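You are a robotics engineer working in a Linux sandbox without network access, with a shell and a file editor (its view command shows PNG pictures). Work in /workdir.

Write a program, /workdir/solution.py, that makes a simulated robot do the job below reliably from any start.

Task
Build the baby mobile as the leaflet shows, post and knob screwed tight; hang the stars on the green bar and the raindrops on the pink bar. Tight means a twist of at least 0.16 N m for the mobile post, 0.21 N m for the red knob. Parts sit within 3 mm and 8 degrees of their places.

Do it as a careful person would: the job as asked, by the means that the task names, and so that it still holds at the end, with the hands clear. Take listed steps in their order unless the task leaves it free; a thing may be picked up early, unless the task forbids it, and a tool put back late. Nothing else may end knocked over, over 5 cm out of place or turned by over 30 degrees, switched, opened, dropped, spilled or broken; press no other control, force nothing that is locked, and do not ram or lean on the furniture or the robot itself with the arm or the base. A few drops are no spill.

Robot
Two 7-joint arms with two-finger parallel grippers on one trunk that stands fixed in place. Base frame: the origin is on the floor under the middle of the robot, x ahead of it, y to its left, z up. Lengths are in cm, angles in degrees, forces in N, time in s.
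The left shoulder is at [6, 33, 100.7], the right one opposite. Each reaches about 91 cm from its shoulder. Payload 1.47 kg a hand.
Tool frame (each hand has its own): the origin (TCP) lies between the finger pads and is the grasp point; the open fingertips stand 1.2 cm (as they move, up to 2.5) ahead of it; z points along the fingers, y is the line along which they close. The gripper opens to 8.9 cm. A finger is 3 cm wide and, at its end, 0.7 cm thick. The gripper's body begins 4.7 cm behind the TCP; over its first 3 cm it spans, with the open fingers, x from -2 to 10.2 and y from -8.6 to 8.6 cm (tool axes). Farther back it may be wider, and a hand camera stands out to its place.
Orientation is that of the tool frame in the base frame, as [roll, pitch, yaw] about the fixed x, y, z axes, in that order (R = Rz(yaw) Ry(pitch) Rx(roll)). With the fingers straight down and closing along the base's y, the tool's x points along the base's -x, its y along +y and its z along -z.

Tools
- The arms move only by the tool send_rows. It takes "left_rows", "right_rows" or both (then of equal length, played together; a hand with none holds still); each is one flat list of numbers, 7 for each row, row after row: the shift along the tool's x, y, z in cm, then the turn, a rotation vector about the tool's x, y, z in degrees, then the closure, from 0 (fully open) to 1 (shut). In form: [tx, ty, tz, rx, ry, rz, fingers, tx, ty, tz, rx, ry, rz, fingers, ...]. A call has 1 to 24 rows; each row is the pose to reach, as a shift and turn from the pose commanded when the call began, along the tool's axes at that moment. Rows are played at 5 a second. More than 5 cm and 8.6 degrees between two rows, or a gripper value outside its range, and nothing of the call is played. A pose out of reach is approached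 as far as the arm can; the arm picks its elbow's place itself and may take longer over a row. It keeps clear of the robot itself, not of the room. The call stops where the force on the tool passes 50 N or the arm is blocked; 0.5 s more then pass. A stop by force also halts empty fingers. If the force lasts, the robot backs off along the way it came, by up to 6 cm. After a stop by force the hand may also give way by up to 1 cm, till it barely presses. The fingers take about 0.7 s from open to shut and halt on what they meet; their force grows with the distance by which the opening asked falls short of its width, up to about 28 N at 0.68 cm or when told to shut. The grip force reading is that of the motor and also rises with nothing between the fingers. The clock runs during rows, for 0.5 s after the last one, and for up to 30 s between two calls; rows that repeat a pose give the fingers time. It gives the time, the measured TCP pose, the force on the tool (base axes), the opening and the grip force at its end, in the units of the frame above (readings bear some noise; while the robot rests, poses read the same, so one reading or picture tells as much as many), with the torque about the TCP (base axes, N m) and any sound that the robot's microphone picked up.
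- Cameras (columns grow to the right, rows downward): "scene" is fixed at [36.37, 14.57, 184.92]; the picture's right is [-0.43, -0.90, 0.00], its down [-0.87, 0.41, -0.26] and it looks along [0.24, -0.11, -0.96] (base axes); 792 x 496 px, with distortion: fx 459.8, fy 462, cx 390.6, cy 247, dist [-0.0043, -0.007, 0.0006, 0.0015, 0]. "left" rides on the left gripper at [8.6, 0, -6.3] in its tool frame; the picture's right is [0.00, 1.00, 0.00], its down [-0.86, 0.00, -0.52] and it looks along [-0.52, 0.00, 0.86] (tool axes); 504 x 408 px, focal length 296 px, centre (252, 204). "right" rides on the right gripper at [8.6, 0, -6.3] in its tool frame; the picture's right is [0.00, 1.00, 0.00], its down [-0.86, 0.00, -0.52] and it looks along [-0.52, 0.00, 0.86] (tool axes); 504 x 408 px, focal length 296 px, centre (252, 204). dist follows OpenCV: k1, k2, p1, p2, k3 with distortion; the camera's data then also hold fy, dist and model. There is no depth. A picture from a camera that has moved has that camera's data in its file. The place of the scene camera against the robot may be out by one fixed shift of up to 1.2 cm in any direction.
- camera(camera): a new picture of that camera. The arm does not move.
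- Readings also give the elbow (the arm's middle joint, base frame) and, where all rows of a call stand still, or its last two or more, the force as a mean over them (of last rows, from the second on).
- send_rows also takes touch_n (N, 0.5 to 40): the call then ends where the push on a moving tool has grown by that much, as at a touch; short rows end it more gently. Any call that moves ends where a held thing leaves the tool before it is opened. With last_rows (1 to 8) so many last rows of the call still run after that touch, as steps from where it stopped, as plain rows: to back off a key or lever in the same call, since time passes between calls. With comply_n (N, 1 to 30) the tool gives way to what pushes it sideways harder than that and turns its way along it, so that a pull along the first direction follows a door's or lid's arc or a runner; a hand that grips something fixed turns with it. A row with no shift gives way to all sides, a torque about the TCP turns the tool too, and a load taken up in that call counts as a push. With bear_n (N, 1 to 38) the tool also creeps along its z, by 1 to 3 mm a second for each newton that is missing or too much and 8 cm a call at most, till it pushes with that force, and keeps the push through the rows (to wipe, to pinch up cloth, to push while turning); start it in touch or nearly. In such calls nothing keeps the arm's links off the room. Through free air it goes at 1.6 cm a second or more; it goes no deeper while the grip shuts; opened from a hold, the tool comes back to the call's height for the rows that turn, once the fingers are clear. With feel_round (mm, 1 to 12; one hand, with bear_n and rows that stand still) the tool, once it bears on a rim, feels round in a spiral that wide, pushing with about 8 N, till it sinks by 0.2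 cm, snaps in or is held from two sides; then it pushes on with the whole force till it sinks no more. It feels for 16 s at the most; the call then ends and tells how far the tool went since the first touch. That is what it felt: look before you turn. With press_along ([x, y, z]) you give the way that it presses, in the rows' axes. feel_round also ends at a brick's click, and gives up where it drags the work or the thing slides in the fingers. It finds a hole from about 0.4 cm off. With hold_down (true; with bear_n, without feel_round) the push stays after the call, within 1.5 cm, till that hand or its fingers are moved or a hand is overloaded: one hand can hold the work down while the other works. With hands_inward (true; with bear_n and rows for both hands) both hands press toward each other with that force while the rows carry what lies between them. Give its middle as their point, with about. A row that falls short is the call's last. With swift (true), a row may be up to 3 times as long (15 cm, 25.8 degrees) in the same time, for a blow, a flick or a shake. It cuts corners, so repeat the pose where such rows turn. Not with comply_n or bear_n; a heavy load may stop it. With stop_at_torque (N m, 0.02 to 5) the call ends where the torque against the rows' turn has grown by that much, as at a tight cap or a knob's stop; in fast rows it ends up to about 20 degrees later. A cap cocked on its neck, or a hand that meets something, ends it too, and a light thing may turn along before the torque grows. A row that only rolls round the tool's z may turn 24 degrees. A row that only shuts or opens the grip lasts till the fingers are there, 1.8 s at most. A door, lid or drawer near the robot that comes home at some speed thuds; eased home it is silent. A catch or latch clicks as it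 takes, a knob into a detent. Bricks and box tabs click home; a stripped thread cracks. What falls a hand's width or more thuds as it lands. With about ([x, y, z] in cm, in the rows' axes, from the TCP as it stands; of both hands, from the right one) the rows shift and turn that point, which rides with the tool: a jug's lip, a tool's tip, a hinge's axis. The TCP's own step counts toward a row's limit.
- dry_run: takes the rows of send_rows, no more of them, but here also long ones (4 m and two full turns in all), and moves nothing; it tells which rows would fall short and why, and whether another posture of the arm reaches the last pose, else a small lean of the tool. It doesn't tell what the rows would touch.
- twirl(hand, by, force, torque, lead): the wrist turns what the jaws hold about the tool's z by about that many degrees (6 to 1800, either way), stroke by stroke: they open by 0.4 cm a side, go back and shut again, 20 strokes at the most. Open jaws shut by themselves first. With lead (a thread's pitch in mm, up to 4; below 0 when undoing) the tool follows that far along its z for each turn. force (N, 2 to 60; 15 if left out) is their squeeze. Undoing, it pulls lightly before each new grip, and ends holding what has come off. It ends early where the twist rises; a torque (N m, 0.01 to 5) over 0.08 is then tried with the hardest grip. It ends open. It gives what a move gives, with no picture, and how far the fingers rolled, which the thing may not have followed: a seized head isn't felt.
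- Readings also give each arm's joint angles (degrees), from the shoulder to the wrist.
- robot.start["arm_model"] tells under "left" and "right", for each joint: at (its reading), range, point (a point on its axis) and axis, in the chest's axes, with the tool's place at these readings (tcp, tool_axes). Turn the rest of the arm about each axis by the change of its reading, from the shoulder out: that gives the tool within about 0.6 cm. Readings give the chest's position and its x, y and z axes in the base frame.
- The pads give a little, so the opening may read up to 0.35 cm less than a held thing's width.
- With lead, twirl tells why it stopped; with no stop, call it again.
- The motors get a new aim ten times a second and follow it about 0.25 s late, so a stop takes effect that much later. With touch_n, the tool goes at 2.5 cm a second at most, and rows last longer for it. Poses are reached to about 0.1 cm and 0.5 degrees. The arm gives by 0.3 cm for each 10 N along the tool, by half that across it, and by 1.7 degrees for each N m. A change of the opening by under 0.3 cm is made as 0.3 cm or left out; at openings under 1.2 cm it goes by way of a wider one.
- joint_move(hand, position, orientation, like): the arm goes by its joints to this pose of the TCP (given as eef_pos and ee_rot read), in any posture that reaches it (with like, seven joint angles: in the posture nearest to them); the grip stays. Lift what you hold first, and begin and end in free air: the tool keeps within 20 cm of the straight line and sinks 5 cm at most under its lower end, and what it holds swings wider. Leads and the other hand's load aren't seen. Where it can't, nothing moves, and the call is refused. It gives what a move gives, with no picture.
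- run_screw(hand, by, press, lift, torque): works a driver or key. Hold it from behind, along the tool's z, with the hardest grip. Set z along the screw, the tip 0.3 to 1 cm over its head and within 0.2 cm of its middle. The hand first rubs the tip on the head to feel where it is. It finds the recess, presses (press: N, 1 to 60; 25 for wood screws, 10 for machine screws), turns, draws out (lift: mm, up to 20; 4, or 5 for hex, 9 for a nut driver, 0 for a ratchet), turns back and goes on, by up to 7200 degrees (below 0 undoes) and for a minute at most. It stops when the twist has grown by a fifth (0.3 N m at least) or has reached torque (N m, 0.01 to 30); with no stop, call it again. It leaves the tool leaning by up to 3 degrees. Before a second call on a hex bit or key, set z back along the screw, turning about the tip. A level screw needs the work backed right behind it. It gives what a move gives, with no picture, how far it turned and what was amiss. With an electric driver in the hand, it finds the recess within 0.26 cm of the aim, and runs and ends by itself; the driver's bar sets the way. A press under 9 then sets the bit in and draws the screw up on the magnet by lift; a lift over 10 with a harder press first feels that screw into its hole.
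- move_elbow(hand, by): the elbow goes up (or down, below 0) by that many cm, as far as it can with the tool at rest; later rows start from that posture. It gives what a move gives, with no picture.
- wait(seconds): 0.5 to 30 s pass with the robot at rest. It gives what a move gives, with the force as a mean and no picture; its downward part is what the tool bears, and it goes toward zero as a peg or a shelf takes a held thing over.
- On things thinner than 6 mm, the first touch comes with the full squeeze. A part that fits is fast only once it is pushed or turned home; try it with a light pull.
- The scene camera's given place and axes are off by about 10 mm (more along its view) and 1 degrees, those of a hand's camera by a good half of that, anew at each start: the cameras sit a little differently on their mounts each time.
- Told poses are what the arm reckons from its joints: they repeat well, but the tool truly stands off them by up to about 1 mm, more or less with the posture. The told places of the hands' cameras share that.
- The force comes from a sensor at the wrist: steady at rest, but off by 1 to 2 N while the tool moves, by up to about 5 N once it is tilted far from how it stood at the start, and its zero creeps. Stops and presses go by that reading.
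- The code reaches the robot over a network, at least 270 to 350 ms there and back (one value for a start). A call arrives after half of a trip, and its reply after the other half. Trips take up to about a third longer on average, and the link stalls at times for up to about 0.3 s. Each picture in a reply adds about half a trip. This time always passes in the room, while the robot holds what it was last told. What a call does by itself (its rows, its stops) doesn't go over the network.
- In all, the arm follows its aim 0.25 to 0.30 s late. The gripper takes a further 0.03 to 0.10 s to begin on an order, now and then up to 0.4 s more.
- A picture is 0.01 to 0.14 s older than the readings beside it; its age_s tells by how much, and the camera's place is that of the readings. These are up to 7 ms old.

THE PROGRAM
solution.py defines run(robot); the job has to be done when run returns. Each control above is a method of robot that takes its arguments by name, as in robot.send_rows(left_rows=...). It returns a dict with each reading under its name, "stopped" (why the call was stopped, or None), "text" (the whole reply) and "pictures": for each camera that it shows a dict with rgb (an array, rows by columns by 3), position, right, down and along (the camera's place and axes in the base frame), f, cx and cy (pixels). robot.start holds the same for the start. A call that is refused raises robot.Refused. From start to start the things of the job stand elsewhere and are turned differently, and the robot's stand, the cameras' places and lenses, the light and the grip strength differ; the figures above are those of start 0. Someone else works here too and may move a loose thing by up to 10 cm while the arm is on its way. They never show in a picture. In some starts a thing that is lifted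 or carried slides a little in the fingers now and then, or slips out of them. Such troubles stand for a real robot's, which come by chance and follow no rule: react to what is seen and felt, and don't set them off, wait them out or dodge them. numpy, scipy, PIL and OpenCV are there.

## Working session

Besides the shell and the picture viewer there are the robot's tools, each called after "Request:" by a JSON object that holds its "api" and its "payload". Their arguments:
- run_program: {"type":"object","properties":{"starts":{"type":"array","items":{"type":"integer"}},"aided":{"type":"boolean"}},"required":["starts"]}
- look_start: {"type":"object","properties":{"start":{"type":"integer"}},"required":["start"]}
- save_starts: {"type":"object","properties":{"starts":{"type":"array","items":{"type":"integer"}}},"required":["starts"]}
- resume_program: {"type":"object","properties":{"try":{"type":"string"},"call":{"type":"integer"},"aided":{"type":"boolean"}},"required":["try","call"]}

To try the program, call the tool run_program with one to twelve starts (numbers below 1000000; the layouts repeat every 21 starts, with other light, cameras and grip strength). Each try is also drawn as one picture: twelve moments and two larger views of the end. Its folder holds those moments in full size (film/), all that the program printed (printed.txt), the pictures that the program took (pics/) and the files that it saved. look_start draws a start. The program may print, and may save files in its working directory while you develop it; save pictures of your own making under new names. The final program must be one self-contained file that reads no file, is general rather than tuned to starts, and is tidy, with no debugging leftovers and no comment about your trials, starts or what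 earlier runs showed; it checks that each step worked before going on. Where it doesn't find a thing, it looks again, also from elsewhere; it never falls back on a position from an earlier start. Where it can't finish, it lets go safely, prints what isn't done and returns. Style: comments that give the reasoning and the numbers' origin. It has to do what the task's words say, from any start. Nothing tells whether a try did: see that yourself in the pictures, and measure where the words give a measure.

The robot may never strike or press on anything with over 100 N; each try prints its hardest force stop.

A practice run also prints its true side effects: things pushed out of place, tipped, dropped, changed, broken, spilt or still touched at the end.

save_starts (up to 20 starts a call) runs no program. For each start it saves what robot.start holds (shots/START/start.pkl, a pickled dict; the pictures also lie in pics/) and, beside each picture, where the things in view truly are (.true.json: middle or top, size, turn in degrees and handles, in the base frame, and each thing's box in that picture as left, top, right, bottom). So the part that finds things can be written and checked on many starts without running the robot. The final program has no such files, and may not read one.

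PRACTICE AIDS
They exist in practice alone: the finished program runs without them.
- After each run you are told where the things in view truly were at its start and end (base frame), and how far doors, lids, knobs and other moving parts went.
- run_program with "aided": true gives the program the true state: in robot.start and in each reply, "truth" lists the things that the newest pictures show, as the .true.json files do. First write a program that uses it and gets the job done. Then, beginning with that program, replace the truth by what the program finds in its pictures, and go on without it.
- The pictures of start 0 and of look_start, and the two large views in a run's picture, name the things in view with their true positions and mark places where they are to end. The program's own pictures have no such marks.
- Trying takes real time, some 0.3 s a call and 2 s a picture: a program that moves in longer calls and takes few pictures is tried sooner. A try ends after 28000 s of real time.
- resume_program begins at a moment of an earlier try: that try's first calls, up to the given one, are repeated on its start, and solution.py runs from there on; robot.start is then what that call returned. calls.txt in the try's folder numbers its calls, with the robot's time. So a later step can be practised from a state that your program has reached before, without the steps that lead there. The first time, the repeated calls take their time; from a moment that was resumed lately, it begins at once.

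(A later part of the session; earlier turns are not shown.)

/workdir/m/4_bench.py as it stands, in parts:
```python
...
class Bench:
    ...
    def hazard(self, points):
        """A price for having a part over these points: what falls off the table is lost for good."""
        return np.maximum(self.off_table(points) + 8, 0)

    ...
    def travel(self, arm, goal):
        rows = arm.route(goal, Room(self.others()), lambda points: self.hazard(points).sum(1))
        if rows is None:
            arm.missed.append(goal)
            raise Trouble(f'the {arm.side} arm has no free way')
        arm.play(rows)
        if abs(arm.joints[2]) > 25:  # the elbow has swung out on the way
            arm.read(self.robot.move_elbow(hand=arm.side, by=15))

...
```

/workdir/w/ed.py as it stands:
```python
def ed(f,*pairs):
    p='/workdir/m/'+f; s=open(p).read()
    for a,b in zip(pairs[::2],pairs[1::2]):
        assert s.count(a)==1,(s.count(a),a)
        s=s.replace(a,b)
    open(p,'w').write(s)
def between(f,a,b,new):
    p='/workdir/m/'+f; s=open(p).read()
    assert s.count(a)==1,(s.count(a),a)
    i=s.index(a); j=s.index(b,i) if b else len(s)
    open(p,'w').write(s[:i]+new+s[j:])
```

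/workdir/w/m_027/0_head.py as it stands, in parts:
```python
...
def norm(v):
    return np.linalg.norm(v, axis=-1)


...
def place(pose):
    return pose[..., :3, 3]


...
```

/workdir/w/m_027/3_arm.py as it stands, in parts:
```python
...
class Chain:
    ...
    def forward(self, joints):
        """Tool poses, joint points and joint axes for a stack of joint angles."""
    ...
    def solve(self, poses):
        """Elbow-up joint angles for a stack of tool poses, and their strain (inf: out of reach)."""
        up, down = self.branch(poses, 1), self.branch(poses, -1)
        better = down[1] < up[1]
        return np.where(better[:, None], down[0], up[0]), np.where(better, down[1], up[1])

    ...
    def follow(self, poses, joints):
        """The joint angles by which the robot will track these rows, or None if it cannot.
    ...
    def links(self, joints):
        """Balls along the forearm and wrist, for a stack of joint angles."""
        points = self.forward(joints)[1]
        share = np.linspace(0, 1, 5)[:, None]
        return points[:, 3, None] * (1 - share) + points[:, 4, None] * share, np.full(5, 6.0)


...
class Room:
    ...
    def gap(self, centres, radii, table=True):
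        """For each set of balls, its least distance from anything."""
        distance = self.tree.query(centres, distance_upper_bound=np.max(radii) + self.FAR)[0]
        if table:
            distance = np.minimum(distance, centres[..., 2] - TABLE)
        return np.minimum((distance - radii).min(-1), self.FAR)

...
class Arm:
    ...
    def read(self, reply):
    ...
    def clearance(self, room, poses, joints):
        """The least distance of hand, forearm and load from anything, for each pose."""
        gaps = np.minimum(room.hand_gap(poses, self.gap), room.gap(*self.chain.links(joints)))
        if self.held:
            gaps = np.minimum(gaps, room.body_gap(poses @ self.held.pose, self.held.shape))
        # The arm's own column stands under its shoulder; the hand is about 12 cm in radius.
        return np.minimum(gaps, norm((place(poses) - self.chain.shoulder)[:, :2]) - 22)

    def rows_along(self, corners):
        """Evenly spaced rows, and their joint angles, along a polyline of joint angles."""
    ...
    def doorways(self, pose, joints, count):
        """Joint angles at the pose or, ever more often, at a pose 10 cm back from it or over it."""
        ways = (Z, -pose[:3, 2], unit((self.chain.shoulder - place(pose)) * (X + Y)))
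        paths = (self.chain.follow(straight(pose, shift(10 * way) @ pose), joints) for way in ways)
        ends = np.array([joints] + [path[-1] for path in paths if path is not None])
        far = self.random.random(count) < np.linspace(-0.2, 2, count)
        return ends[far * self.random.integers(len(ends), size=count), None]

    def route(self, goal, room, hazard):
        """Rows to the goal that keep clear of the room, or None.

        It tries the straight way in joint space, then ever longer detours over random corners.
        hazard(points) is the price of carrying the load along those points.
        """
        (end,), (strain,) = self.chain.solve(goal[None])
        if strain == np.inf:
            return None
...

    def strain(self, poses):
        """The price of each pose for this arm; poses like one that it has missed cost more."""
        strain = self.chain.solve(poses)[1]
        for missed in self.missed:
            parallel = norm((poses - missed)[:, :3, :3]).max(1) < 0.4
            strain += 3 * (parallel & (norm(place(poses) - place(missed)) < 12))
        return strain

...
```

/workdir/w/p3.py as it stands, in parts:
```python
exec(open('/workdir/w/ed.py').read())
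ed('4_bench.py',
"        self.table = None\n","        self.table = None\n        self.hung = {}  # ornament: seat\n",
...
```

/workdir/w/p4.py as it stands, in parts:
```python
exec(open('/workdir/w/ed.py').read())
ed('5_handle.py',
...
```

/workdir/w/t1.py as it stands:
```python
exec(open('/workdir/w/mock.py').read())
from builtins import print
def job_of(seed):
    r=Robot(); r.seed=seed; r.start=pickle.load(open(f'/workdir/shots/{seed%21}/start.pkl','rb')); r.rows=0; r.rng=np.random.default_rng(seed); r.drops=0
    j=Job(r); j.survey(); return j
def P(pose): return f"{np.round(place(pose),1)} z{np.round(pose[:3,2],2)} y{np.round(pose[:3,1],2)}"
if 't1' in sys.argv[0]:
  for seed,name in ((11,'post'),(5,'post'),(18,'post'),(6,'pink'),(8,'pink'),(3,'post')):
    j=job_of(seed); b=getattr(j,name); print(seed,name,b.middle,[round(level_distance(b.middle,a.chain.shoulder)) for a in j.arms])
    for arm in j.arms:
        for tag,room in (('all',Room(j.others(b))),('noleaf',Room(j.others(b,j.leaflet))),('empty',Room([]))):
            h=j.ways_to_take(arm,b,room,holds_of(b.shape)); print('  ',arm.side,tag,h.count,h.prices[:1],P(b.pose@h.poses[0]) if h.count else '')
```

```bash
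cd /workdir; cat w/m0.txt w/m1.txt | cut -c1-700
```

```text
#10 cpu 54 rows 1125: aside star l [50 70] 0; aside raindrop l [40 70] 0; aside post l [55 60] 0; turn 90; <s l 2.4 hz0.0 peg90 up0.00 w3.6>; <s r 12.1 hz3.4 peg-90 up0.25 w3.6>; turn 90; <r l 2.2 hz0.0 peg90 up0.00 w3.6>; <r l 5.7 hz3.4 peg-90 up0.00 w4.6>
#0 cpu 37 rows 1281: aside knob l [62 48] 0; aside post l [60 55] 0; turn 60; <s r 4.9 hz0.0 peg-90 up0.26 w3.6>; turn 180; <s r 5.7 hz0.0 peg-90 up-0.18 w3.6>; turn 90; <r r 2.6 hz0.0 peg-90 up0.00 w4.6>; turn 180; <r r 7.1 hz0.0 peg-90 up0.25 w4.6>
#2 cpu 55 rows 1490: aside green bar l [65 45] 0; aside pink bar l [65 52] 0; aside post l [68 38] 0; foot [65 18]; aside knob l [75 42] 0; aside drum l [68 -8] 0; turn 90; <s r 2.9 hz0.2 peg-90 up0.00 w3.6>; turn 180; <s r 5.8 hz0.2 peg-90 up0.26 w3.6>; turn 90; <r r 2.9 hz0.2 peg-90 up0.00 w3.6>; turn 180; <r r 5.0 hz0.2 peg-90 up0.25 w4.6>
#4 cpu 57 rows 1482: aside green bar l [65 40] 0; aside pink bar l [65 32] 0; aside post l [65 48] 0; foot [62  9]; aside knob l [65 25] 0; aside knob l [65 35] 0; turn 30; <s r 2.8 hz0.1 peg-90 up0.00 w3.6>; turn 180; <s r 5.2 hz0.1 peg-90 up0.26 w3.6>; turn 90; <r r 2.7 hz0.1 peg-90 up0.00 w3.6>; turn 180; <r r 2.8 hz0.1 peg-90 up0.00 w4.6>
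#6 cpu 62 rows 1493: foot [62  9]; push pink bar [88 13]; aside pink bar l [58 52] 0; aside post l [65 35] 0; aside knob l [58 35] 0; turn 90; <s r 2.7 hz0.0 peg-90 up0.00 w3.6>; turn 180; <s r 4.8 hz0.0 peg-90 up0.26 w3.6>; turn 90; <r r 2.6 hz0.0 peg-90 up0.00 w3.6>; turn 180; <r r 2.7 hz0.0 peg-90 up0.00 w4.6>
#8 cpu 57 rows 1560: aside green bar l [60 28] 0; aside drum l [62 38] 0; foot [57  0]; push pink bar [80 10]; aside post r [62 20] 0; aside knob l [62 28] 0; turn 90; <s r 3.1 hz0.4 peg-90 up0.00 w3.6>; turn 180; <s r 5.1 hz0.4 peg-90 up0.25 w3.6>; turn 90; <r r 3.0 hz0.4 peg-90 up0.00 w4.6>; turn 180; <r r 3.2 hz0.4 peg-90 up0.00 w4.6>
#12 cpu 57 rows 1396: aside green bar l [62 45] 0; aside pink bar l [62 52] 0; foot [64 15]; aside post l [62 35] 0; turn 30; <s r 2.7 hz0.0 peg-90 up0.00 w3.6>; turn 180; <s r 4.8 hz0.0 peg-90 up0.26 w3.6>; turn 90; <r r 2.6 hz0.0 peg-90 up0.00 w3.6>; turn 180; <r r 2.7 hz0.0 peg-90 up0.00 w4.6>
#14 cpu 62 rows 1496: aside green bar l [62 28] 0; aside post l [62 35] 0; foot [58  2]; aside pink bar l [65 42] 0; aside drum r [62 20] 0; turn 90; <s r 3.0 hz0.3 peg-90 up0.00 w3.6>; turn 180; <s r 3.0 hz0.3 peg-90 up0.00 w3.6>; turn 90; <r r 2.9 hz0.3 peg-90 up0.00 w4.6>; turn 180; <r r 3.4 hz0.3 peg-90 up0.00 w4.6>
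#16 cpu 42 rows 1277: foot [59  3]; aside post l [62 50] 0; turn 60; <s r 3.7 hz0.0 peg-90 up-0.25 w3.6>; turn 180; <s r 4.9 hz0.0 peg-90 up0.26 w3.6>; turn 90; <r r 2.6 hz0.0 peg-90 up0.00 w4.6>; turn 180; <r r 4.1 hz0.0 peg-90 up0.00 w4.6>
#18 cpu 48 rows 1285: foot [59  3]; aside post l [60 58] 1; aside post l [60 58] 0; aside knob l [65 30] 0; turn 90; <s l 4.8 hz0.0 peg90 up0.26 w3.6>; <s r 5.1 hz0.0 peg-90 up0.26 w3.6>; turn 90; <r r 2.6 hz0.0 peg-90 up0.00 w4.6>; turn 180; <r r 6.0 hz0.0 peg-90 up0.00 w4.6>
#20 cpu 47 rows 1362: foot [61  7]; aside post l [55 48] 0; aside knob l [65 35] 0; turn 90; <s r 3.3 hz0.6 peg-90 up0.00 w3.6>; turn 180; <s r 3.3 hz0.6 peg-90 up0.00 w3.6>; turn 90; <r r 3.3 hz0.6 peg-90 up0.00 w3.6>; turn 180; <r r 3.3 hz0.6 peg-90 up0.00 w4.6>
#1 cpu 49 rows 1230: aside post l [62 55] 0; aside knob l [65 30] 0; turn 90; <s r 2.8 hz0.1 peg-90 up0.00 w3.6>; <s l 4.9 hz0.1 peg90 up0.26 w3.6>; turn 90; <r r 2.7 hz0.1 peg-90 up0.00 w4.6>; turn 180; <r r 4.2 hz0.1 peg-90 up-0.25 w4.6>
#3 cpu 46 rows 1331: foot [55 -3]; aside post r [62 22] 1; aside post l [65 30] 0; turn 90; <s r 3.3 hz0.0 peg-90 up0.00 w3.6>; turn 180; <s r 3.6 hz0.0 peg-90 up-0.25 w3.6>; turn 90; <r r 2.5 hz0.0 peg-90 up0.00 w4.6>; turn 180; <r r 2.5 hz0.0 peg-90 up0.00 w4.6>
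#5 cpu 48 rows 1312: aside raindrop r [ 65 -35] 0; aside post l [60 58] 1; aside post l [60 55] 0; turn 90; <s r 2.8 hz0.0 peg-90 up0.00 w3.6>; turn 180; <s r 5.7 hz0.0 peg-90 up0.26 w3.6>; turn 90; <r r 2.6 hz0.0 peg-90 up0.00 w4.6>; turn 180; <r r 2.6 hz0.0 peg-90 up0.00 w4.6>
#7 cpu 54 rows 1220: aside post l [65 42] 0; foot [57 -0]; <s r 4.8 hz0.0 peg-60 up-0.22 w3.6>; turn 210; <s r 2.7 hz0.0 peg-90 up0.00 w3.6>; turn 90; <r r 2.6 hz0.0 peg-90 up0.00 w4.6>; turn 180; <r r 2.7 hz0.0 peg-90 up0.00 w3.6>
#9 cpu 43 rows 1266: foot [60  5]; aside knob l [62 50] 0; aside post l [58 58] 0; <s r 6.9 hz3.5 peg150 up-0.26 w3.6>; turn 60; <s r 4.9 hz0.0 peg-90 up0.26 w3.6>; turn 90; <r r 2.6 hz0.0 peg-90 up0.00 w4.6>; turn 180; <r r 9.0 hz0.0 peg-90 up0.25 w3.6>
#11 cpu 73 rows 1477: aside green bar l [60 45] 0; foot [56 -1]; aside post l [60 52] 1; aside post l [60 52] 0; aside knob l [62 25] 0; turn 60; <s r 2.9 hz0.2 peg-90 up0.00 w3.6>; turn 180; <s r 3.1 hz0.2 peg-90 up0.00 w3.6>; turn 90; <r r 2.7 hz0.2 peg-90 up0.00 w4.6>; turn 180; <r r 2.7 hz0.2 peg-90 up0.00 w4.6>
#13 cpu 58 rows 1415: aside green bar l [62 32] 0; aside pink bar l [62 40] 0; foot [59  3]; aside knob r [62 25] 0; aside post r [62 18] 0; turn 30; <s r 2.7 hz0.0 peg-90 up0.00 w3.6>; turn 180; <s r 2.7 hz0.0 peg-90 up0.00 w3.6>; turn 90; <r r 2.6 hz0.0 peg-90 up0.00 w4.6>; turn 180; <r r 2.6 hz0.0 peg-90 up0.00 w4.6>
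#15 cpu 70 rows 1381: foot [61  7]; aside pink bar l [65 38] 0; aside drum l [72 35] 0; aside post l [72 45] 0; turn 60; <s r 4.0 hz0.0 peg-90 up-0.22 w3.6>; turn 180; <s r 5.2 hz0.0 peg-90 up0.26 w3.6>; turn 90; <r r 2.6 hz0.0 peg-90 up0.00 w3.6>; turn 180; <r r 2.6 hz0.0 peg-90 up0.00 w4.6>
#17 cpu 49 rows 1315: aside post l [60 58] 1; aside post l [60 55] 0; aside knob l [65 32] 0; turn 60; <s r 4.8 hz0.0 peg-90 up0.26 w3.6>; turn 180; <s r 5.3 hz0.0 peg-90 up-0.18 w3.6>; turn 90; <r r 2.6 hz0.0 peg-90 up0.00 w3.6>; turn 180; <r r 2.9 hz0.0 peg-90 up0.00 w3.6>
#19 cpu 50 rows 1282: aside post l [58 58] 0; foot [60  5]; aside knob l [65 32] 0; turn 60; <s r 2.7 hz0.0 peg-90 up0.00 w3.6>; <s l 5.7 hz0.0 peg90 up0.25 w3.6>; turn 90; <r r 2.6 hz0.0 peg-90 up0.00 w4.6>; turn 180; <r r 3.3 hz0.0 peg-90 up0.00 w3.6>
```

```bash
cd /workdir; (OMP_NUM_THREADS=1 timeout 2400 python w/drop.py star 0 21 > w/o1.txt 2>&1 & OMP_NUM_THREADS=1 timeout 2400 python w/drop.py rain 0 21 > w/o2.txt 2>&1; wait); cat w/o1.txt w/o2.txt | cut -c1-420
```

```text
OK  star 0 at [ 59. -13.] d15 rest 0 cpu 7: turn 120
OK  star 1 at [ 60. -11.] d15 rest 0 cpu 5: turn 90
OK  star 2 at [63. 11.] d12 rest 0 cpu 5: 
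OK  star 3 at [59.  9.] d12 rest 0 cpu 5: turn 120
OK  star 4 at [67. -3.] d12 rest 0 cpu 4: turn 60
OK  star 5 at [ 57. -14.] d18 rest 0 cpu 7: 
OK  star 6 at [ 64. -12.] d16 rest 0 cpu 5: turn 90
OK  star 7 at [ 56. -24.] d27 rest 0 cpu 7: turn 120
OK  star 8 at [ 63. -28.] d23 rest 0 cpu 5: 
OK  star 9 at [72. -4.] d15 rest 0 cpu 11: turn 98; aside star r [55 32] 0
Trying again, since the left arm has no free way.
OK  star 10 at [58. 21.] d12 rest 0 cpu 26: turn 30;   TROUBLE hang the left arm has no free way ['bring', 'go', 'travel']
OK  star 11 at [65. -9.] d12 rest 0 cpu 9: aside star r [ 60 -45] 0
OK  star 12 at [ 67. -10.] d20 rest 0 cpu 7: 
OK  star 13 at [ 63. -24.] d21 rest 0 cpu 3: 
OK  star 14 at [67. -4.] d11 rest 0 cpu 6: 
OK  star 15 at [73.  0.] d14 rest 0 cpu 3: 
OK  star 16 at [57. -8.] d14 rest 0 cpu 7: turn 120
OK  star 17 at [68. -2.] d11 rest 0 cpu 3: 
OK  star 18 at [ 61. -12.] d16 rest 0 cpu 3: turn 30
OK  star 19 at [ 61. -13.] d19 rest 0 cpu 3: turn 60
OK  star 20 at [76.  1.] d17 rest 0 cpu 4: 
OK  rain 0 at [72. 12.] d16 rest 0 cpu 7: turn 60
OK  rain 1 at [ 61. -32.] d36 rest 0 cpu 10: 
OK  rain 2 at [ 67. -15.] d18 rest 0 cpu 7: turn 60
OK  rain 3 at [ 50. -15.] d14 rest 0 cpu 10: 
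OK  rain 4 at [69. -6.] d14 rest 0 cpu 6: 
OK  rain 5 at [ 58. -23.] d27 rest 0 cpu 6: turn 90
OK  rain 6 at [ 55. -10.] d14 rest 0 cpu 9: 
OK  rain 7 at [ 54. -34.] d37 rest 0 cpu 9: turn 30
OK  rain 8 at [ 58. -41.] d35 rest 0 cpu 4: turn 90
OK  rain 9 at [72. -5.] d16 rest 0 cpu 4: turn 150
OK  rain 10 at [45. 29.] d12 rest 0 cpu 9: 
OK  rain 11 at [ 65. -12.] d14 rest 0 cpu 4: turn 60
OK  rain 12 at [ 66. -36.] d45 rest 0 cpu 7: turn 90
OK  rain 13 at [ 62. -36.] d32 rest 0 cpu 4: turn 90
OK  rain 14 at [67. -5.] d12 rest 0 cpu 7: turn 60
OK  rain 15 at [ 62. -18.] d27 rest 0 cpu 7: turn 60
OK  rain 16 at [57. 17.] d12 rest 0 cpu 9: turn 30
OK  rain 17 at [68. -3.] d12 rest 0 cpu 7: turn 120
OK  rain 18 at [ 63. -16.] d21 rest 0 cpu 3: turn 120
OK  rain 19 at [ 61. -22.] d28 rest 0 cpu 6: turn 150
OK  rain 20 at [67. -6.] d13 rest 0 cpu 6: turn 90
```

```bash
cd /workdir; cat > w/p5.py <<'E'
exec(open('/workdir/w/ed.py').read())
between('3_arm.py',"    def route(self, goal, room, hazard):","    def strain(self, poses):",
'''    def detours(self, goal, end, hazard, count=600):
        """Polylines of joint angles to the goal, over random corners; the cheapest first.

        hazard(points) is the price of carrying the load over those points.
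        """
        first, last = self.doorways(self.pose, self.joints, count), self.doorways(goal, end, count)
        share = self.random.choice((0, 0.15, 0.35), (count, 2, 1)) * [[1], [-1]] + [[0], [1]]
        detour = self.random.normal((0, -14, 0, 6, 0, 0, 0), (14, 14, 0, 18, 0, 10, 0), (count, 2, 7))
        detour[..., 5] -= detour[..., 1] + detour[..., 3]  # the wrist keeps the tool's pitch
        detour *= (2.5 * np.linspace(0, 1, count) ** 1.3)[:, None, None]
        middle = np.clip(first + share * (last - first) + detour, *(self.chain.range + (8, -8)).T)
        corners = np.concatenate([0 * first + self.joints, first, middle, last, 0 * last + end], 1)
        halves = corners.repeat(2, 1)
        halves = (halves[:, 1:] + halves[:, :-1]) / 2
        points = place(self.chain.forward(halves.reshape(-1, 7))[0]).reshape(count, -1, 3)
        price = norm(np.diff(points, axis=1)).sum(1) + 0.1 * norm(np.diff(corners, axis=1)).sum(1)
        if self.held:
            price += hazard(points).sum(1)
        return corners[np.argsort(price)]

    def route(self, goal, room, hazard):
        """Rows to the goal that keep clear of the room, or None."""
        (end,), (strain,) = self.chain.solve(goal[None])
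        if strain == np.inf:
            return None
        at_ends = self.clearance(room, np.array([self.pose, goal]), np.array([self.joints, end]))
        for margin in (2.5, 1.8, 1.2, 1.2):  # the arm cuts corners by about 1 cm
            for way in self.detours(goal, end, hazard):
                poses, joints = self.rows_along(way)
                poses[-1] = goal
                gone = np.r_[0, np.cumsum(norm(np.diff(place(poses), axis=0)))]
                need = np.minimum(margin, np.minimum(at_ends[0] + gone / 8,
                                                     at_ends[1] + (gone[-1] - gone) / 8) - 0.25)
                if (self.clearance(room, poses, joints) < need).any():
                    continue
                joints = self.chain.follow(poses, self.joints)
                if joints is not None and room.gap(*self.chain.links(joints)).min() > 0.5:
                    return poses[1:]
        return None

''')
ed('4_bench.py',"lambda points: self.hazard(points).sum(1))","self.hazard)")
E
python w/p5.py; ./mk.sh; cat w/cfg.json; OMP_NUM_THREADS=1 python w/mock.py 10 | cut -c1-400; df -h /workdir | tail -1; du -sh runs
```

```text
2290 solution.py
{"views":1}
#10 cpu 66 rows 1125: aside star l [50 70] 0; aside raindrop l [40 70] 0; aside post l [55 60] 0; turn 90; turn 90
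/dev/vda        252G   20G   62G  24% /
18G	runs
```

Request:
{"api": "run_program", "payload": {"starts": [93,94,97,99,100,101,92,90,87,85], "aided": true}}

```text
start 93: the program ran to its end; ended at 2020 s after 1032 calls; force stops 0; side effects: none; picture: runs/028_start93/film.png
truly, at the start (base frame, cm): mobile foot middle [62.3, 3.4, 75.9], turned 175.0 degrees; mobile drum middle [77.3, 31.8, 75.5], turned -176.0 degrees; green cross bar middle [55.1, 37.7, 74.8], turned 93.0 degrees; pink cross bar middle [60.2, 31.0, 74.8], turned -90.0 degrees; wooden star middle [58.5, -11.5, 74.8], turned -67.0 degrees; wooden star middle [76.2, -23.3, 74.8], turned -127.0 degrees; wooden raindrop middle [60.8, -22.8, 74.8], turned -74.0 degrees; wooden raindrop middle [77.9, -9.1, 74.8], turned -83.0 degrees; mobile post middle [73.6, 21.3, 75.6], turned 0.0 degrees; red knob middle [84.1, -0.2, 75.4], turned 27.0 degrees
truly, at the end (base frame, cm): mobile foot middle [59.4, 5.5, 75.9], turned -80.0 degrees; mobile drum middle [59.5, 5.5, 94.9], turned -79.0 degrees; green cross bar middle [59.5, 5.5, 97.2], turned -116.0 degrees; pink cross bar middle [59.5, 5.5, 97.2], turned 154.0 degrees; wooden star middle [54.5, -4.7, 93.9], turned -26.0 degrees; wooden star middle [64.5, 15.7, 93.9], turned 154.0 degrees; wooden raindrop middle [69.7, 0.4, 93.4], turned 64.0 degrees; wooden raindrop middle [49.5, 10.5, 93.4], turned -116.0 degrees; mobile post middle [59.4, 5.5, 87.8], turned -101.0 degrees; red knob middle [59.4, 5.5, 99.4], turned -44.0 degrees

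start 94: the program ran to its end; ended at 1450 s after 821 calls; force stops 0; side effects: none; picture: runs/028_start94/film.png
truly, at the start (base frame, cm): mobile foot middle [56.0, 33.3, 75.9], turned -139.0 degrees; mobile drum middle [49.1, 50.2, 75.5], turned 175.0 degrees; green cross bar middle [32.3, 43.7, 74.8], turned -44.0 degrees; pink cross bar middle [30.9, 52.5, 74.8], turned -44.0 degrees; wooden star middle [59.7, 18.1, 74.8], turned -49.0 degrees; wooden star middle [82.2, 18.2, 74.8], turned -19.0 degrees; wooden raindrop middle [70.2, 8.2, 74.8], turned -48.0 degrees; wooden raindrop middle [76.6, 30.6, 74.8], turned -44.0 degrees; mobile post middle [63.1, 58.4, 75.6], turned -7.0 degrees; red knob middle [37.4, 59.1, 75.4], turned -72.0 degrees
truly, at the end (base frame, cm): mobile foot middle [56.8, 32.8, 75.9], turned -118.0 degrees; mobile drum middle [56.8, 32.9, 94.9], turned 161.0 degrees; green cross bar middle [56.8, 32.8, 97.2], turned -163.0 degrees; pink cross bar middle [56.8, 32.8, 97.2], turned -73.0 degrees; wooden star middle [67.6, 36.2, 93.9], turned 107.0 degrees; wooden star middle [46.1, 29.4, 93.9], turned -73.0 degrees; wooden raindrop middle [60.0, 22.0, 93.4], turned 17.0 degrees; wooden raindrop middle [53.6, 43.7, 93.4], turned -163.0 degrees; mobile post middle [56.8, 32.8, 87.8], turned 33.0 degrees; red knob middle [56.8, 32.8, 99.4], turned -26.0 degrees

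start 97: the program ran to its end; ended at 1528 s after 887 calls; force stops 0; side effects: none; picture: runs/028_start97/film.png
truly, at the start (base frame, cm): mobile foot middle [63.3, -14.4, 75.9], turned 73.0 degrees; mobile drum middle [72.0, 17.5, 75.5], turned -160.0 degrees; green cross bar middle [53.6, 12.9, 74.8], turned -85.0 degrees; pink cross bar middle [62.9, 12.1, 74.8], turned -83.0 degrees; wooden star middle [58.5, -31.9, 74.8], turned -60.0 degrees; wooden star middle [71.6, -42.5, 74.8], turned -115.0 degrees; wooden raindrop middle [57.0, -47.5, 74.8], turned -100.0 degrees; wooden raindrop middle [71.9, -30.3, 74.8], turned -111.0 degrees; mobile post middle [86.9, -13.7, 75.6], turned -153.0 degrees; red knob middle [82.7, -1.8, 75.4], turned -42.0 degrees
truly, at the end (base frame, cm): mobile foot middle [55.9, -1.6, 75.9], turned -48.0 degrees; mobile drum middle [55.9, -1.5, 94.9], turned 41.0 degrees; green cross bar middle [55.9, -1.5, 97.2], turned -154.0 degrees; pink cross bar middle [56.0, -1.5, 97.2], turned 115.0 degrees; wooden star middle [45.6, -6.5, 93.9], turned -63.0 degrees; wooden star middle [66.3, 3.6, 93.9], turned 116.0 degrees; wooden raindrop middle [51.2, 8.9, 93.4], turned -155.0 degrees; wooden raindrop middle [60.7, -11.8, 93.4], turned 25.0 degrees; mobile post middle [55.9, -1.6, 87.8], turned -112.0 degrees; red knob middle [55.9, -1.6, 99.4], turned 144.0 degrees

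start 99: the program ran to its end; ended at 1374 s after 693 calls; force stops 0; side effects: none; picture: runs/028_start99/film.png
truly, at the start (base frame, cm): mobile foot middle [68.9, 4.7, 75.9], turned -166.0 degrees; mobile drum middle [85.0, -1.2, 75.5], turned -41.0 degrees; green cross bar middle [53.6, 30.7, 74.8], turned -81.0 degrees; pink cross bar middle [77.1, 16.7, 74.8], turned 0.0 degrees; wooden star middle [58.9, -10.1, 74.8], turned -90.0 degrees; wooden star middle [80.3, -25.4, 74.8], turned -108.0 degrees; wooden raindrop middle [55.5, -18.5, 74.8], turned -75.0 degrees; wooden raindrop middle [71.4, -13.7, 74.8], turned -71.0 degrees; mobile post middle [78.9, 30.9, 75.6], turned 46.0 degrees; red knob middle [50.3, 4.6, 75.4], turned 79.0 degrees
truly, at the end (base frame, cm): mobile foot middle [62.0, 6.8, 75.9], turned -172.0 degrees; mobile drum middle [62.0, 6.7, 94.9], turned -134.0 degrees; green cross bar middle [62.0, 6.8, 97.2], turned -34.0 degrees; pink cross bar middle [62.0, 6.8, 97.2], turned 57.0 degrees; wooden star middle [61.1, -48.4, 74.8], turned -106.0 degrees; wooden star middle [80.3, -25.4, 74.8], turned -108.0 degrees; wooden raindrop middle [55.5, -18.5, 74.8], turned -75.0 degrees; wooden raindrop middle [71.4, -13.7, 74.8], turned -71.0 degrees; mobile post middle [62.0, 6.8, 87.8], turned -177.0 degrees; red knob middle [62.0, 6.8, 99.4], turned 158.0 degrees
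solution.py:2210: UserWarning: Gimbal lock detected. Setting third angle to zero since it is not possible to uniquely determine all angles.
  if after: after(self, r, *a, **k)

start 100: the program ran to its end; ended at 1522 s after 875 calls; force stops 0; side effects: none; picture: runs/028_start100/film.png
truly, at the start (base frame, cm): mobile foot middle [67.2, 1.5, 75.9], turned -100.0 degrees; mobile drum middle [77.8, 16.1, 75.5], turned -112.0 degrees; green cross bar middle [52.9, 33.4, 74.8], turned -86.0 degrees; pink cross bar middle [59.4, 29.7, 74.8], turned -94.0 degrees; wooden star middle [55.2, -14.5, 74.8], turned -92.0 degrees; wooden star middle [77.9, -22.9, 74.8], turned -124.0 degrees; wooden raindrop middle [59.2, -27.0, 74.8], turned -113.0 degrees; wooden raindrop middle [75.4, -11.9, 74.8], turned -79.0 degrees; mobile post middle [82.7, 28.5, 75.6], turned 156.0 degrees; red knob middle [71.5, 40.1, 75.4], turned 167.0 degrees
truly, at the end (base frame, cm): mobile foot middle [61.2, 4.2, 75.9], turned 135.0 degrees; mobile drum middle [61.2, 4.3, 94.9], turned 123.0 degrees; green cross bar middle [61.2, 4.2, 97.2], turned -158.0 degrees; pink cross bar middle [61.2, 4.2, 97.2], turned 114.0 degrees; wooden star middle [50.8, 0.0, 93.9], turned -68.0 degrees; wooden star middle [71.8, 8.5, 93.9], turned 112.0 degrees; wooden raindrop middle [56.5, 14.6, 93.4], turned -156.0 degrees; wooden raindrop middle [65.7, -6.1, 93.4], turned 23.0 degrees; mobile post middle [61.2, 4.2, 87.8], turned 64.0 degrees; red knob middle [61.2, 4.2, 99.4], turned 77.0 degrees

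start 101: the program ran to its end; ended at 3588 s after 2227 calls; force stops 0; side effects: mob knob is still touched; picture: runs/028_start101/film.png
truly, at the start (base frame, cm): mobile foot middle [61.4, 5.4, 75.9], turned 139.0 degrees; mobile drum middle [67.3, 29.1, 75.5], turned 143.0 degrees; green cross bar middle [53.0, 33.4, 74.8], turned -87.0 degrees; pink cross bar middle [58.7, 34.2, 74.8], turned -95.0 degrees; wooden star middle [59.3, -11.0, 74.8], turned -80.0 degrees; wooden star middle [77.2, -26.5, 74.8], turned -109.0 degrees; wooden raindrop middle [63.0, -26.8, 74.8], turned -130.0 degrees; wooden raindrop middle [70.7, -13.8, 74.8], turned -87.0 degrees; mobile post middle [79.8, -7.7, 75.6], turned -106.0 degrees; red knob middle [81.4, 32.0, 75.4], turned 67.0 degrees
truly, at the end (base frame, cm): mobile foot middle [61.7, 5.7, 75.9], turned 132.0 degrees; mobile drum middle [61.7, 5.7, 94.9], turned 114.0 degrees; green cross bar middle [61.7, 5.7, 97.2], turned -28.0 degrees; pink cross bar middle [61.7, 5.7, 97.2], turned -118.0 degrees; wooden star middle [59.3, -11.0, 74.8], turned -80.0 degrees; wooden star middle [77.2, -26.5, 74.8], turned -109.0 degrees; wooden raindrop middle [63.0, -26.8, 74.8], turned -130.0 degrees; wooden raindrop middle [70.7, -13.8, 74.8], turned -87.0 degrees; mobile post middle [61.7, 5.7, 87.8], turned -176.0 degrees; red knob middle [62.7, 32.4, 77.5], turned -60.0 degrees

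start 92: the program ran to its end; ended at 2056 s after 1118 calls; force stops 0; side effects: none; picture: runs/028_start92/film.png
truly, at the start (base frame, cm): mobile foot middle [60.7, -15.6, 75.9], turned -160.0 degrees; mobile drum middle [64.7, 1.3, 75.5], turned -19.0 degrees; green cross bar middle [54.2, 10.4, 74.8], turned -101.0 degrees; pink cross bar middle [79.9, 10.4, 74.8], turned 95.0 degrees; wooden star middle [57.6, -34.0, 74.8], turned -72.0 degrees; wooden star middle [74.8, -47.0, 74.8], turned -85.0 degrees; wooden raindrop middle [56.1, -43.6, 74.8], turned -76.0 degrees; wooden raindrop middle [78.5, -35.0, 74.8], turned -105.0 degrees; mobile post middle [87.4, -16.3, 75.6], turned -163.0 degrees; red knob middle [62.0, 9.7, 75.4], turned 134.0 degrees
truly, at the end (base frame, cm): mobile foot middle [57.9, -0.5, 75.9], turned 27.0 degrees; mobile drum middle [57.9, -0.5, 94.9], turned -179.0 degrees; green cross bar middle [57.8, -0.5, 97.2], turned -158.0 degrees; pink cross bar middle [57.8, -0.5, 97.2], turned -70.0 degrees; wooden star middle [47.1, -4.7, 93.9], turned -68.0 degrees; wooden star middle [68.4, 3.6, 93.9], turned 112.0 degrees; wooden raindrop middle [53.9, 10.4, 93.4], turned -160.0 degrees; wooden raindrop middle [61.8, -11.2, 93.4], turned 20.0 degrees; mobile post middle [57.9, -0.5, 87.8], turned -71.0 degrees; red knob middle [57.9, -0.5, 99.4], turned 89.0 degrees

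start 90: the program ran to its end; ended at 1585 s after 871 calls; force stops 0; side effects: none; picture: runs/028_start90/film.png
truly, at the start (base frame, cm): mobile foot middle [69.2, -2.8, 75.9], turned -11.0 degrees; mobile drum middle [77.5, 31.0, 75.5], turned -174.0 degrees; green cross bar middle [57.5, 37.3, 74.8], turned 49.0 degrees; pink cross bar middle [87.5, 12.8, 74.8], turned -78.0 degrees; wooden star middle [56.7, -17.2, 74.8], turned -74.0 degrees; wooden star middle [76.2, -25.4, 74.8], turned -86.0 degrees; wooden raindrop middle [63.5, -34.1, 74.8], turned -87.0 degrees; wooden raindrop middle [73.5, -16.3, 74.8], turned -89.0 degrees; mobile post middle [67.8, 17.8, 75.6], turned 153.0 degrees; red knob middle [54.7, 0.1, 75.4], turned -149.0 degrees
truly, at the end (base frame, cm): mobile foot middle [61.9, 8.7, 75.9], turned -109.0 degrees; mobile drum middle [61.9, 8.8, 94.9], turned 94.0 degrees; green cross bar middle [61.9, 8.7, 97.2], turned -2.0 degrees; pink cross bar middle [61.9, 8.7, 97.2], turned -93.0 degrees; wooden star middle [51.0, 9.2, 93.9], turned -92.0 degrees; wooden star middle [73.3, 8.2, 93.9], turned 88.0 degrees; wooden raindrop middle [62.6, 20.1, 93.4], turned 179.0 degrees; wooden raindrop middle [61.3, -2.7, 93.4], turned -3.0 degrees; mobile post middle [61.9, 8.7, 87.8], turned 62.0 degrees; red knob middle [61.9, 8.7, 99.4], turned -54.0 degrees

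start 87: the program ran to its end; ended at 1826 s after 998 calls; force stops 0; side effects: none; picture: runs/028_start87/film.png
truly, at the start (base frame, cm): mobile foot middle [62.2, -7.1, 75.9], turned -156.0 degrees; mobile drum middle [85.5, 25.6, 75.5], turned 71.0 degrees; green cross bar middle [53.8, 23.6, 74.8], turned 78.0 degrees; pink cross bar middle [73.7, 33.9, 74.8], turned -95.0 degrees; wooden star middle [58.8, -22.9, 74.8], turned -70.0 degrees; wooden star middle [70.3, -30.0, 74.8], turned -90.0 degrees; wooden raindrop middle [70.7, -38.9, 74.8], turned -75.0 degrees; wooden raindrop middle [71.8, -21.7, 74.8], turned -87.0 degrees; mobile post middle [87.1, -0.1, 75.6], turned 26.0 degrees; red knob middle [69.4, 7.5, 75.4], turned 142.0 degrees
truly, at the end (base frame, cm): mobile foot middle [57.0, -1.9, 75.9], turned 24.0 degrees; mobile drum middle [57.0, -1.8, 94.9], turned -9.0 degrees; green cross bar middle [57.0, -1.9, 97.2], turned -171.0 degrees; pink cross bar middle [57.0, -1.9, 97.2], turned -83.0 degrees; wooden star middle [45.6, -3.7, 93.9], turned -80.0 degrees; wooden star middle [68.3, -0.1, 93.9], turned 99.0 degrees; wooden raindrop middle [55.5, 9.4, 93.4], turned -172.0 degrees; wooden raindrop middle [58.5, -13.1, 93.4], turned 7.0 degrees; mobile post middle [57.0, -1.9, 87.8], turned -23.0 degrees; red knob middle [57.0, -1.9, 99.4], turned 27.0 degrees
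solution.py:2210: UserWarning: Gimbal lock detected. Setting third angle to zero since it is not possible to uniquely determine all angles.
  if after: after(self, r, *a, **k)

start 85: the program ran to its end; ended at 1563 s after 887 calls; force stops 0; side effects: none; picture: runs/028_start85/film.png
truly, at the start (base frame, cm): mobile foot middle [59.3, 4.0, 75.9], turned 12.0 degrees; mobile drum middle [71.2, 40.8, 75.5], turned -175.0 degrees; green cross bar middle [52.3, 29.5, 74.8], turned 79.0 degrees; pink cross bar middle [59.9, 33.7, 74.8], turned 90.0 degrees; wooden star middle [56.5, -15.1, 74.8], turned -95.0 degrees; wooden star middle [70.6, -22.1, 74.8], turned -86.0 degrees; wooden raindrop middle [59.2, -27.3, 74.8], turned -70.0 degrees; wooden raindrop middle [69.0, -12.5, 74.8], turned -91.0 degrees; mobile post middle [78.3, 28.0, 75.6], turned 163.0 degrees; red knob middle [72.2, 17.9, 75.4], turned -134.0 degrees
truly, at the end (base frame, cm): mobile foot middle [59.1, 4.1, 75.9], turned -178.0 degrees; mobile drum middle [59.2, 4.1, 94.9], turned 10.0 degrees; green cross bar middle [59.1, 4.0, 97.2], turned -3.0 degrees; pink cross bar middle [59.1, 4.0, 97.2], turned 86.0 degrees; wooden star middle [70.6, 3.4, 93.9], turned 87.0 degrees; wooden star middle [47.7, 4.5, 93.9], turned -93.0 degrees; wooden raindrop middle [60.0, 15.4, 93.4], turned 176.0 degrees; wooden raindrop middle [58.3, -7.2, 93.4], turned 176.0 degrees; mobile post middle [59.1, 4.1, 87.8], turned -40.0 degrees; red knob middle [59.1, 4.1, 99.4], turned 136.0 degrees
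```

```bash
cd /workdir; grep "TROUBLE\|REFUSED\|Not done\|Traceback\|Error" runs/028_*/log.txt | cut -c1-220; tail -40 runs/028_start99/log.txt | cut -c1-220
```

```text
runs/028_start100/log.txt:[736 1269s] TROUBLE the mobile is not where it was < sight_mobile < turn_mobile < hang
runs/028_start101/log.txt:[415 753s] TROUBLE the knob slipped out of the fingers < send < play < travel < go < bring < start_thread < screw
runs/028_start101/log.txt:[660 1126s] TROUBLE the knob catches on the post < lower < start_thread < screw
runs/028_start101/log.txt:[884 1480s] TROUBLE the knob catches on the post < lower < start_thread < screw
runs/028_start101/log.txt:[1098 1810s] TROUBLE the knob catches on the post < lower < start_thread < screw
runs/028_start101/log.txt:[1312 2137s] TROUBLE the knob catches on the post < lower < start_thread < screw
runs/028_start101/log.txt:[1537 2500s] TROUBLE the knob catches on the post < lower < start_thread < screw
runs/028_start101/log.txt:[1752 2827s] TROUBLE the knob catches on the post < lower < start_thread < screw
runs/028_start101/log.txt:[1966 3155s] TROUBLE the knob catches on the post < lower < start_thread < screw
runs/028_start101/log.txt:[2187 3510s] TROUBLE the knob catches on the post < lower < start_thread < screw
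runs/028_start101/log.txt:[2221 3566s] TROUBLE the knob sits oddly in the fingers < bring < start_thread < screw
runs/028_start101/log.txt:Not done: screwing the knob tight, hanging the first star, hanging the second star, hanging the first raindrop, hanging the second raindrop, the last check.
runs/028_start85/log.txt:[249 448s] TROUBLE the drum slipped out of the fingers < send < play < travel < go < bring < stack
runs/028_start85/log.txt:[834 1462s] TROUBLE the raindrop slipped out of the fingers < send < play < travel < go < bring < hang
runs/028_start87/log.txt:[378 697s] TROUBLE the drum catches on the post < lower < stack
runs/028_start90/log.txt:[672 1193s] TROUBLE there is no place for the star < move_aside < fetch < hang
runs/028_start90/log.txt:[675 1200s] TROUBLE there is no place for the star < move_aside < fetch < hang
runs/028_start92/log.txt:[178 345s] TROUBLE the fingers did not get the foot < take < slide_foot < place_foot
runs/028_start92/log.txt:[267 521s] TROUBLE the post slipped out of the fingers < send < play < travel < go < set_down < move_aside < fetch < start_thread < screw
runs/028_start92/log.txt:[485 896s] TROUBLE the green bar slipped out of the fingers < send < play < travel < go < bring < stack
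runs/028_start92/log.txt:[559 1031s] TROUBLE the pink bar slipped out of the fingers < send < play < travel < go < bring < stack
runs/028_start92/log.txt:[998 1830s] TROUBLE the raindrop slipped out of the fingers < send < play < line < take < fetch < hang
runs/028_start93/log.txt:[592 1056s] TROUBLE there is no place for the star < move_aside < fetch < hang
runs/028_start93/log.txt:[595 1063s] TROUBLE there is no place for the star < move_aside < fetch < hang
runs/028_start93/log.txt:[692 1269s] TROUBLE there is no place for the star < move_aside < fetch < hang
runs/028_start93/log.txt:[695 1277s] TROUBLE there is no place for the star < move_aside < fetch < hang
runs/028_start93/log.txt:[904 1744s] TROUBLE the raindrop cannot be taken as planned < take < move_aside < fetch < hang
runs/028_start93/log.txt:[955 1844s] TROUBLE the right arm did not arrive: out of reach < play < travel < go < bring < hang
runs/028_start93/log.txt:[974 1896s] TROUBLE the right arm did not arrive: out of reach < play < travel < go < bring < hang
runs/028_start93/log.txt:[978 1903s] TROUBLE the right arm did not arrive: out of reach < play < travel < go < bring < hang
runs/028_start93/log.txt:[982 1910s] TROUBLE the right arm did not arrive: out of reach < play < travel < go < bring < hang
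runs/028_start94/log.txt:[57 140s] TROUBLE the star is not where it was < sight < take < move_aside < clear_away < make_room
runs/028_start94/log.txt:[662 1139s] TROUBLE the left arm has no free way < travel < go < set_down < move_aside < fetch < hang
runs/028_start99/log.txt:[118 265s] TROUBLE the drum slipped out of the fingers < send < play < travel < go < set_down < move_aside < clear_away < make_room
runs/028_start99/log.txt:[600 1072s] TROUBLE the right arm did not arrive: out of reach < play < travel < go < bring < hang
runs/028_start99/log.txt:[604 1077s] TROUBLE the right arm did not arrive: out of reach < play < travel < go < bring < hang
runs/028_start99/log.txt:[631 1136s] TROUBLE the star sits oddly in the fingers < bring < hang
runs/028_start99/log.txt:[634 1150s] TROUBLE there is no place for the star < move_aside < fetch < hang
runs/028_start99/log.txt:[643 1183s] TROUBLE the star sits oddly in the fingers < bring < hang
runs/028_start99/log.txt:[658 1227s] TROUBLE there is no place for the star < move_aside < fetch < hang
runs/028_start99/log.txt:[661 1243s] TROUBLE there is no place for the star < move_aside < fetch < hang
runs/028_start99/log.txt:[664 1259s] TROUBLE there is no place for the star < move_aside < fetch < hang
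runs/028_start99/log.txt:[676 1299s] TROUBLE there is no place for the star < move_aside < fetch < hang
runs/028_start99/log.txt:[679 1316s] TROUBLE there is no place for the star < move_aside < fetch < hang
runs/028_start99/log.txt:Not done: hanging the first star, hanging the second star, hanging the first raindrop, hanging the second raindrop, the last check.
[662 1257s]   choose star [-2.33 -0.    1.99] 60
[664 1259s]   believe star False sup 0.51 n 44 [-0.01 -0.03  1.77] [-179.4    2.9   -1.1] held err [0.23 0.35 0.21] tyaw -119.0 ttilt 86
[664 1259s]   in hand [0.03 0.   1.99] [180.   0.   0.] first [0.06 0.01 1.88] [-179.4    0.2   -0.6] err [0.27 0.33 0.11] tyaw -119.0 ttilt 86
[664 1259s]    slow check_grip 8
[664 1259s] move_aside star 
[664 1259s] TROUBLE there is no place for the star < move_aside < fetch < hang
Trying again, since there is no place for the star.
[664 1259s] withdraw left
[665 1274s] withdraw right
[665 1274s] === STEP 9 hang 
[665 1274s] find foot
[674 1294s]   believe foot True sup 0.93 n 1044 [61.91  6.76 74.09] [  0.1   0.1 -33.6]  err [-0.09 -0.05  0.04] tyaw -172.0 ttilt 0
[674 1294s]   choose star [-2.33 -0.    1.99] 60
[676 1299s]   believe star False sup 0.51 n 44 [-0.02 -0.04  1.78] [-179.3    2.9   -1.1] held err [0.23 0.35 0.21] tyaw -119.0 ttilt 86
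[676 1299s]   in hand [0.03 0.   1.99] [180.   0.   0.] first [0.06 0.01 1.88] [-179.4    0.2   -0.6] err [0.27 0.33 0.11] tyaw -119.0 ttilt 86
[676 1299s]    slow check_grip 8
[676 1299s] move_aside star 
[676 1299s] TROUBLE there is no place for the star < move_aside < fetch < hang
Trying again, since there is no place for the star.
[676 1299s] withdraw left
[677 1314s] withdraw right
[677 1314s] === STEP 9 hang 
[677 1314s]   choose star [-2.33 -0.    1.99] 60
[679 1316s]   believe star False sup 0.51 n 44 [-0.01 -0.03  1.77] [-179.4    2.9   -1.1] held err [0.24 0.35 0.21] tyaw -119.0 ttilt 86
[679 1316s]   in hand [0.03 0.   1.99] [180.   0.   0.] first [0.06 0.01 1.88] [-179.4    0.2   -0.6] err [0.27 0.33 0.11] tyaw -119.0 ttilt 86
[679 1316s] move_aside star 
[679 1316s] TROUBLE there is no place for the star < move_aside < fetch < hang
Trying again, since there is no place for the star.
[679 1316s] withdraw left
[680 1330s] withdraw right
[680 1330s] give_up 
[682 1338s] move_aside star 
[682 1338s] set_down right 
[685 1346s]   believe star True sup 0.58 n 45 [0.09 0.08 1.76] [101.7 -89.2  78.6] held err [ 2.33 -0.8   2.7 ] tyaw -107.0 ttilt 85
[685 1346s]   in hand [-0.02  0.07  1.73] [ 87.6 -88.6  92.1] first [0.06 0.01 1.88] [-179.4    0.2   -0.6] err [ 2.26 -0.72  2.74] tyaw -107.0 ttilt 85
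[685 1346s]    slow check_grip 8
[687 1362s]   send {'touch_n': 6} stopped in row 5 (right hand): the force on the to [ 61.12 -48.11  78.33] [-178.8  -54.   -30. ] F [ 0.8  0.  -0.7] T [ 0.   -0.01 -0.02] h=-19.18
[691 1367s]   believe star True sup 0.83 n 163 [ 63.4  -49.04  74.82] [  0.    0.2 -16.2]  err [0.04 0.02 0.03] tyaw -106.0 ttilt 90
Not done: hanging the first star, hanging the second star, hanging the first raindrop, hanging the second raindrop, the last check.
[693 1374s] END cpu 257
```

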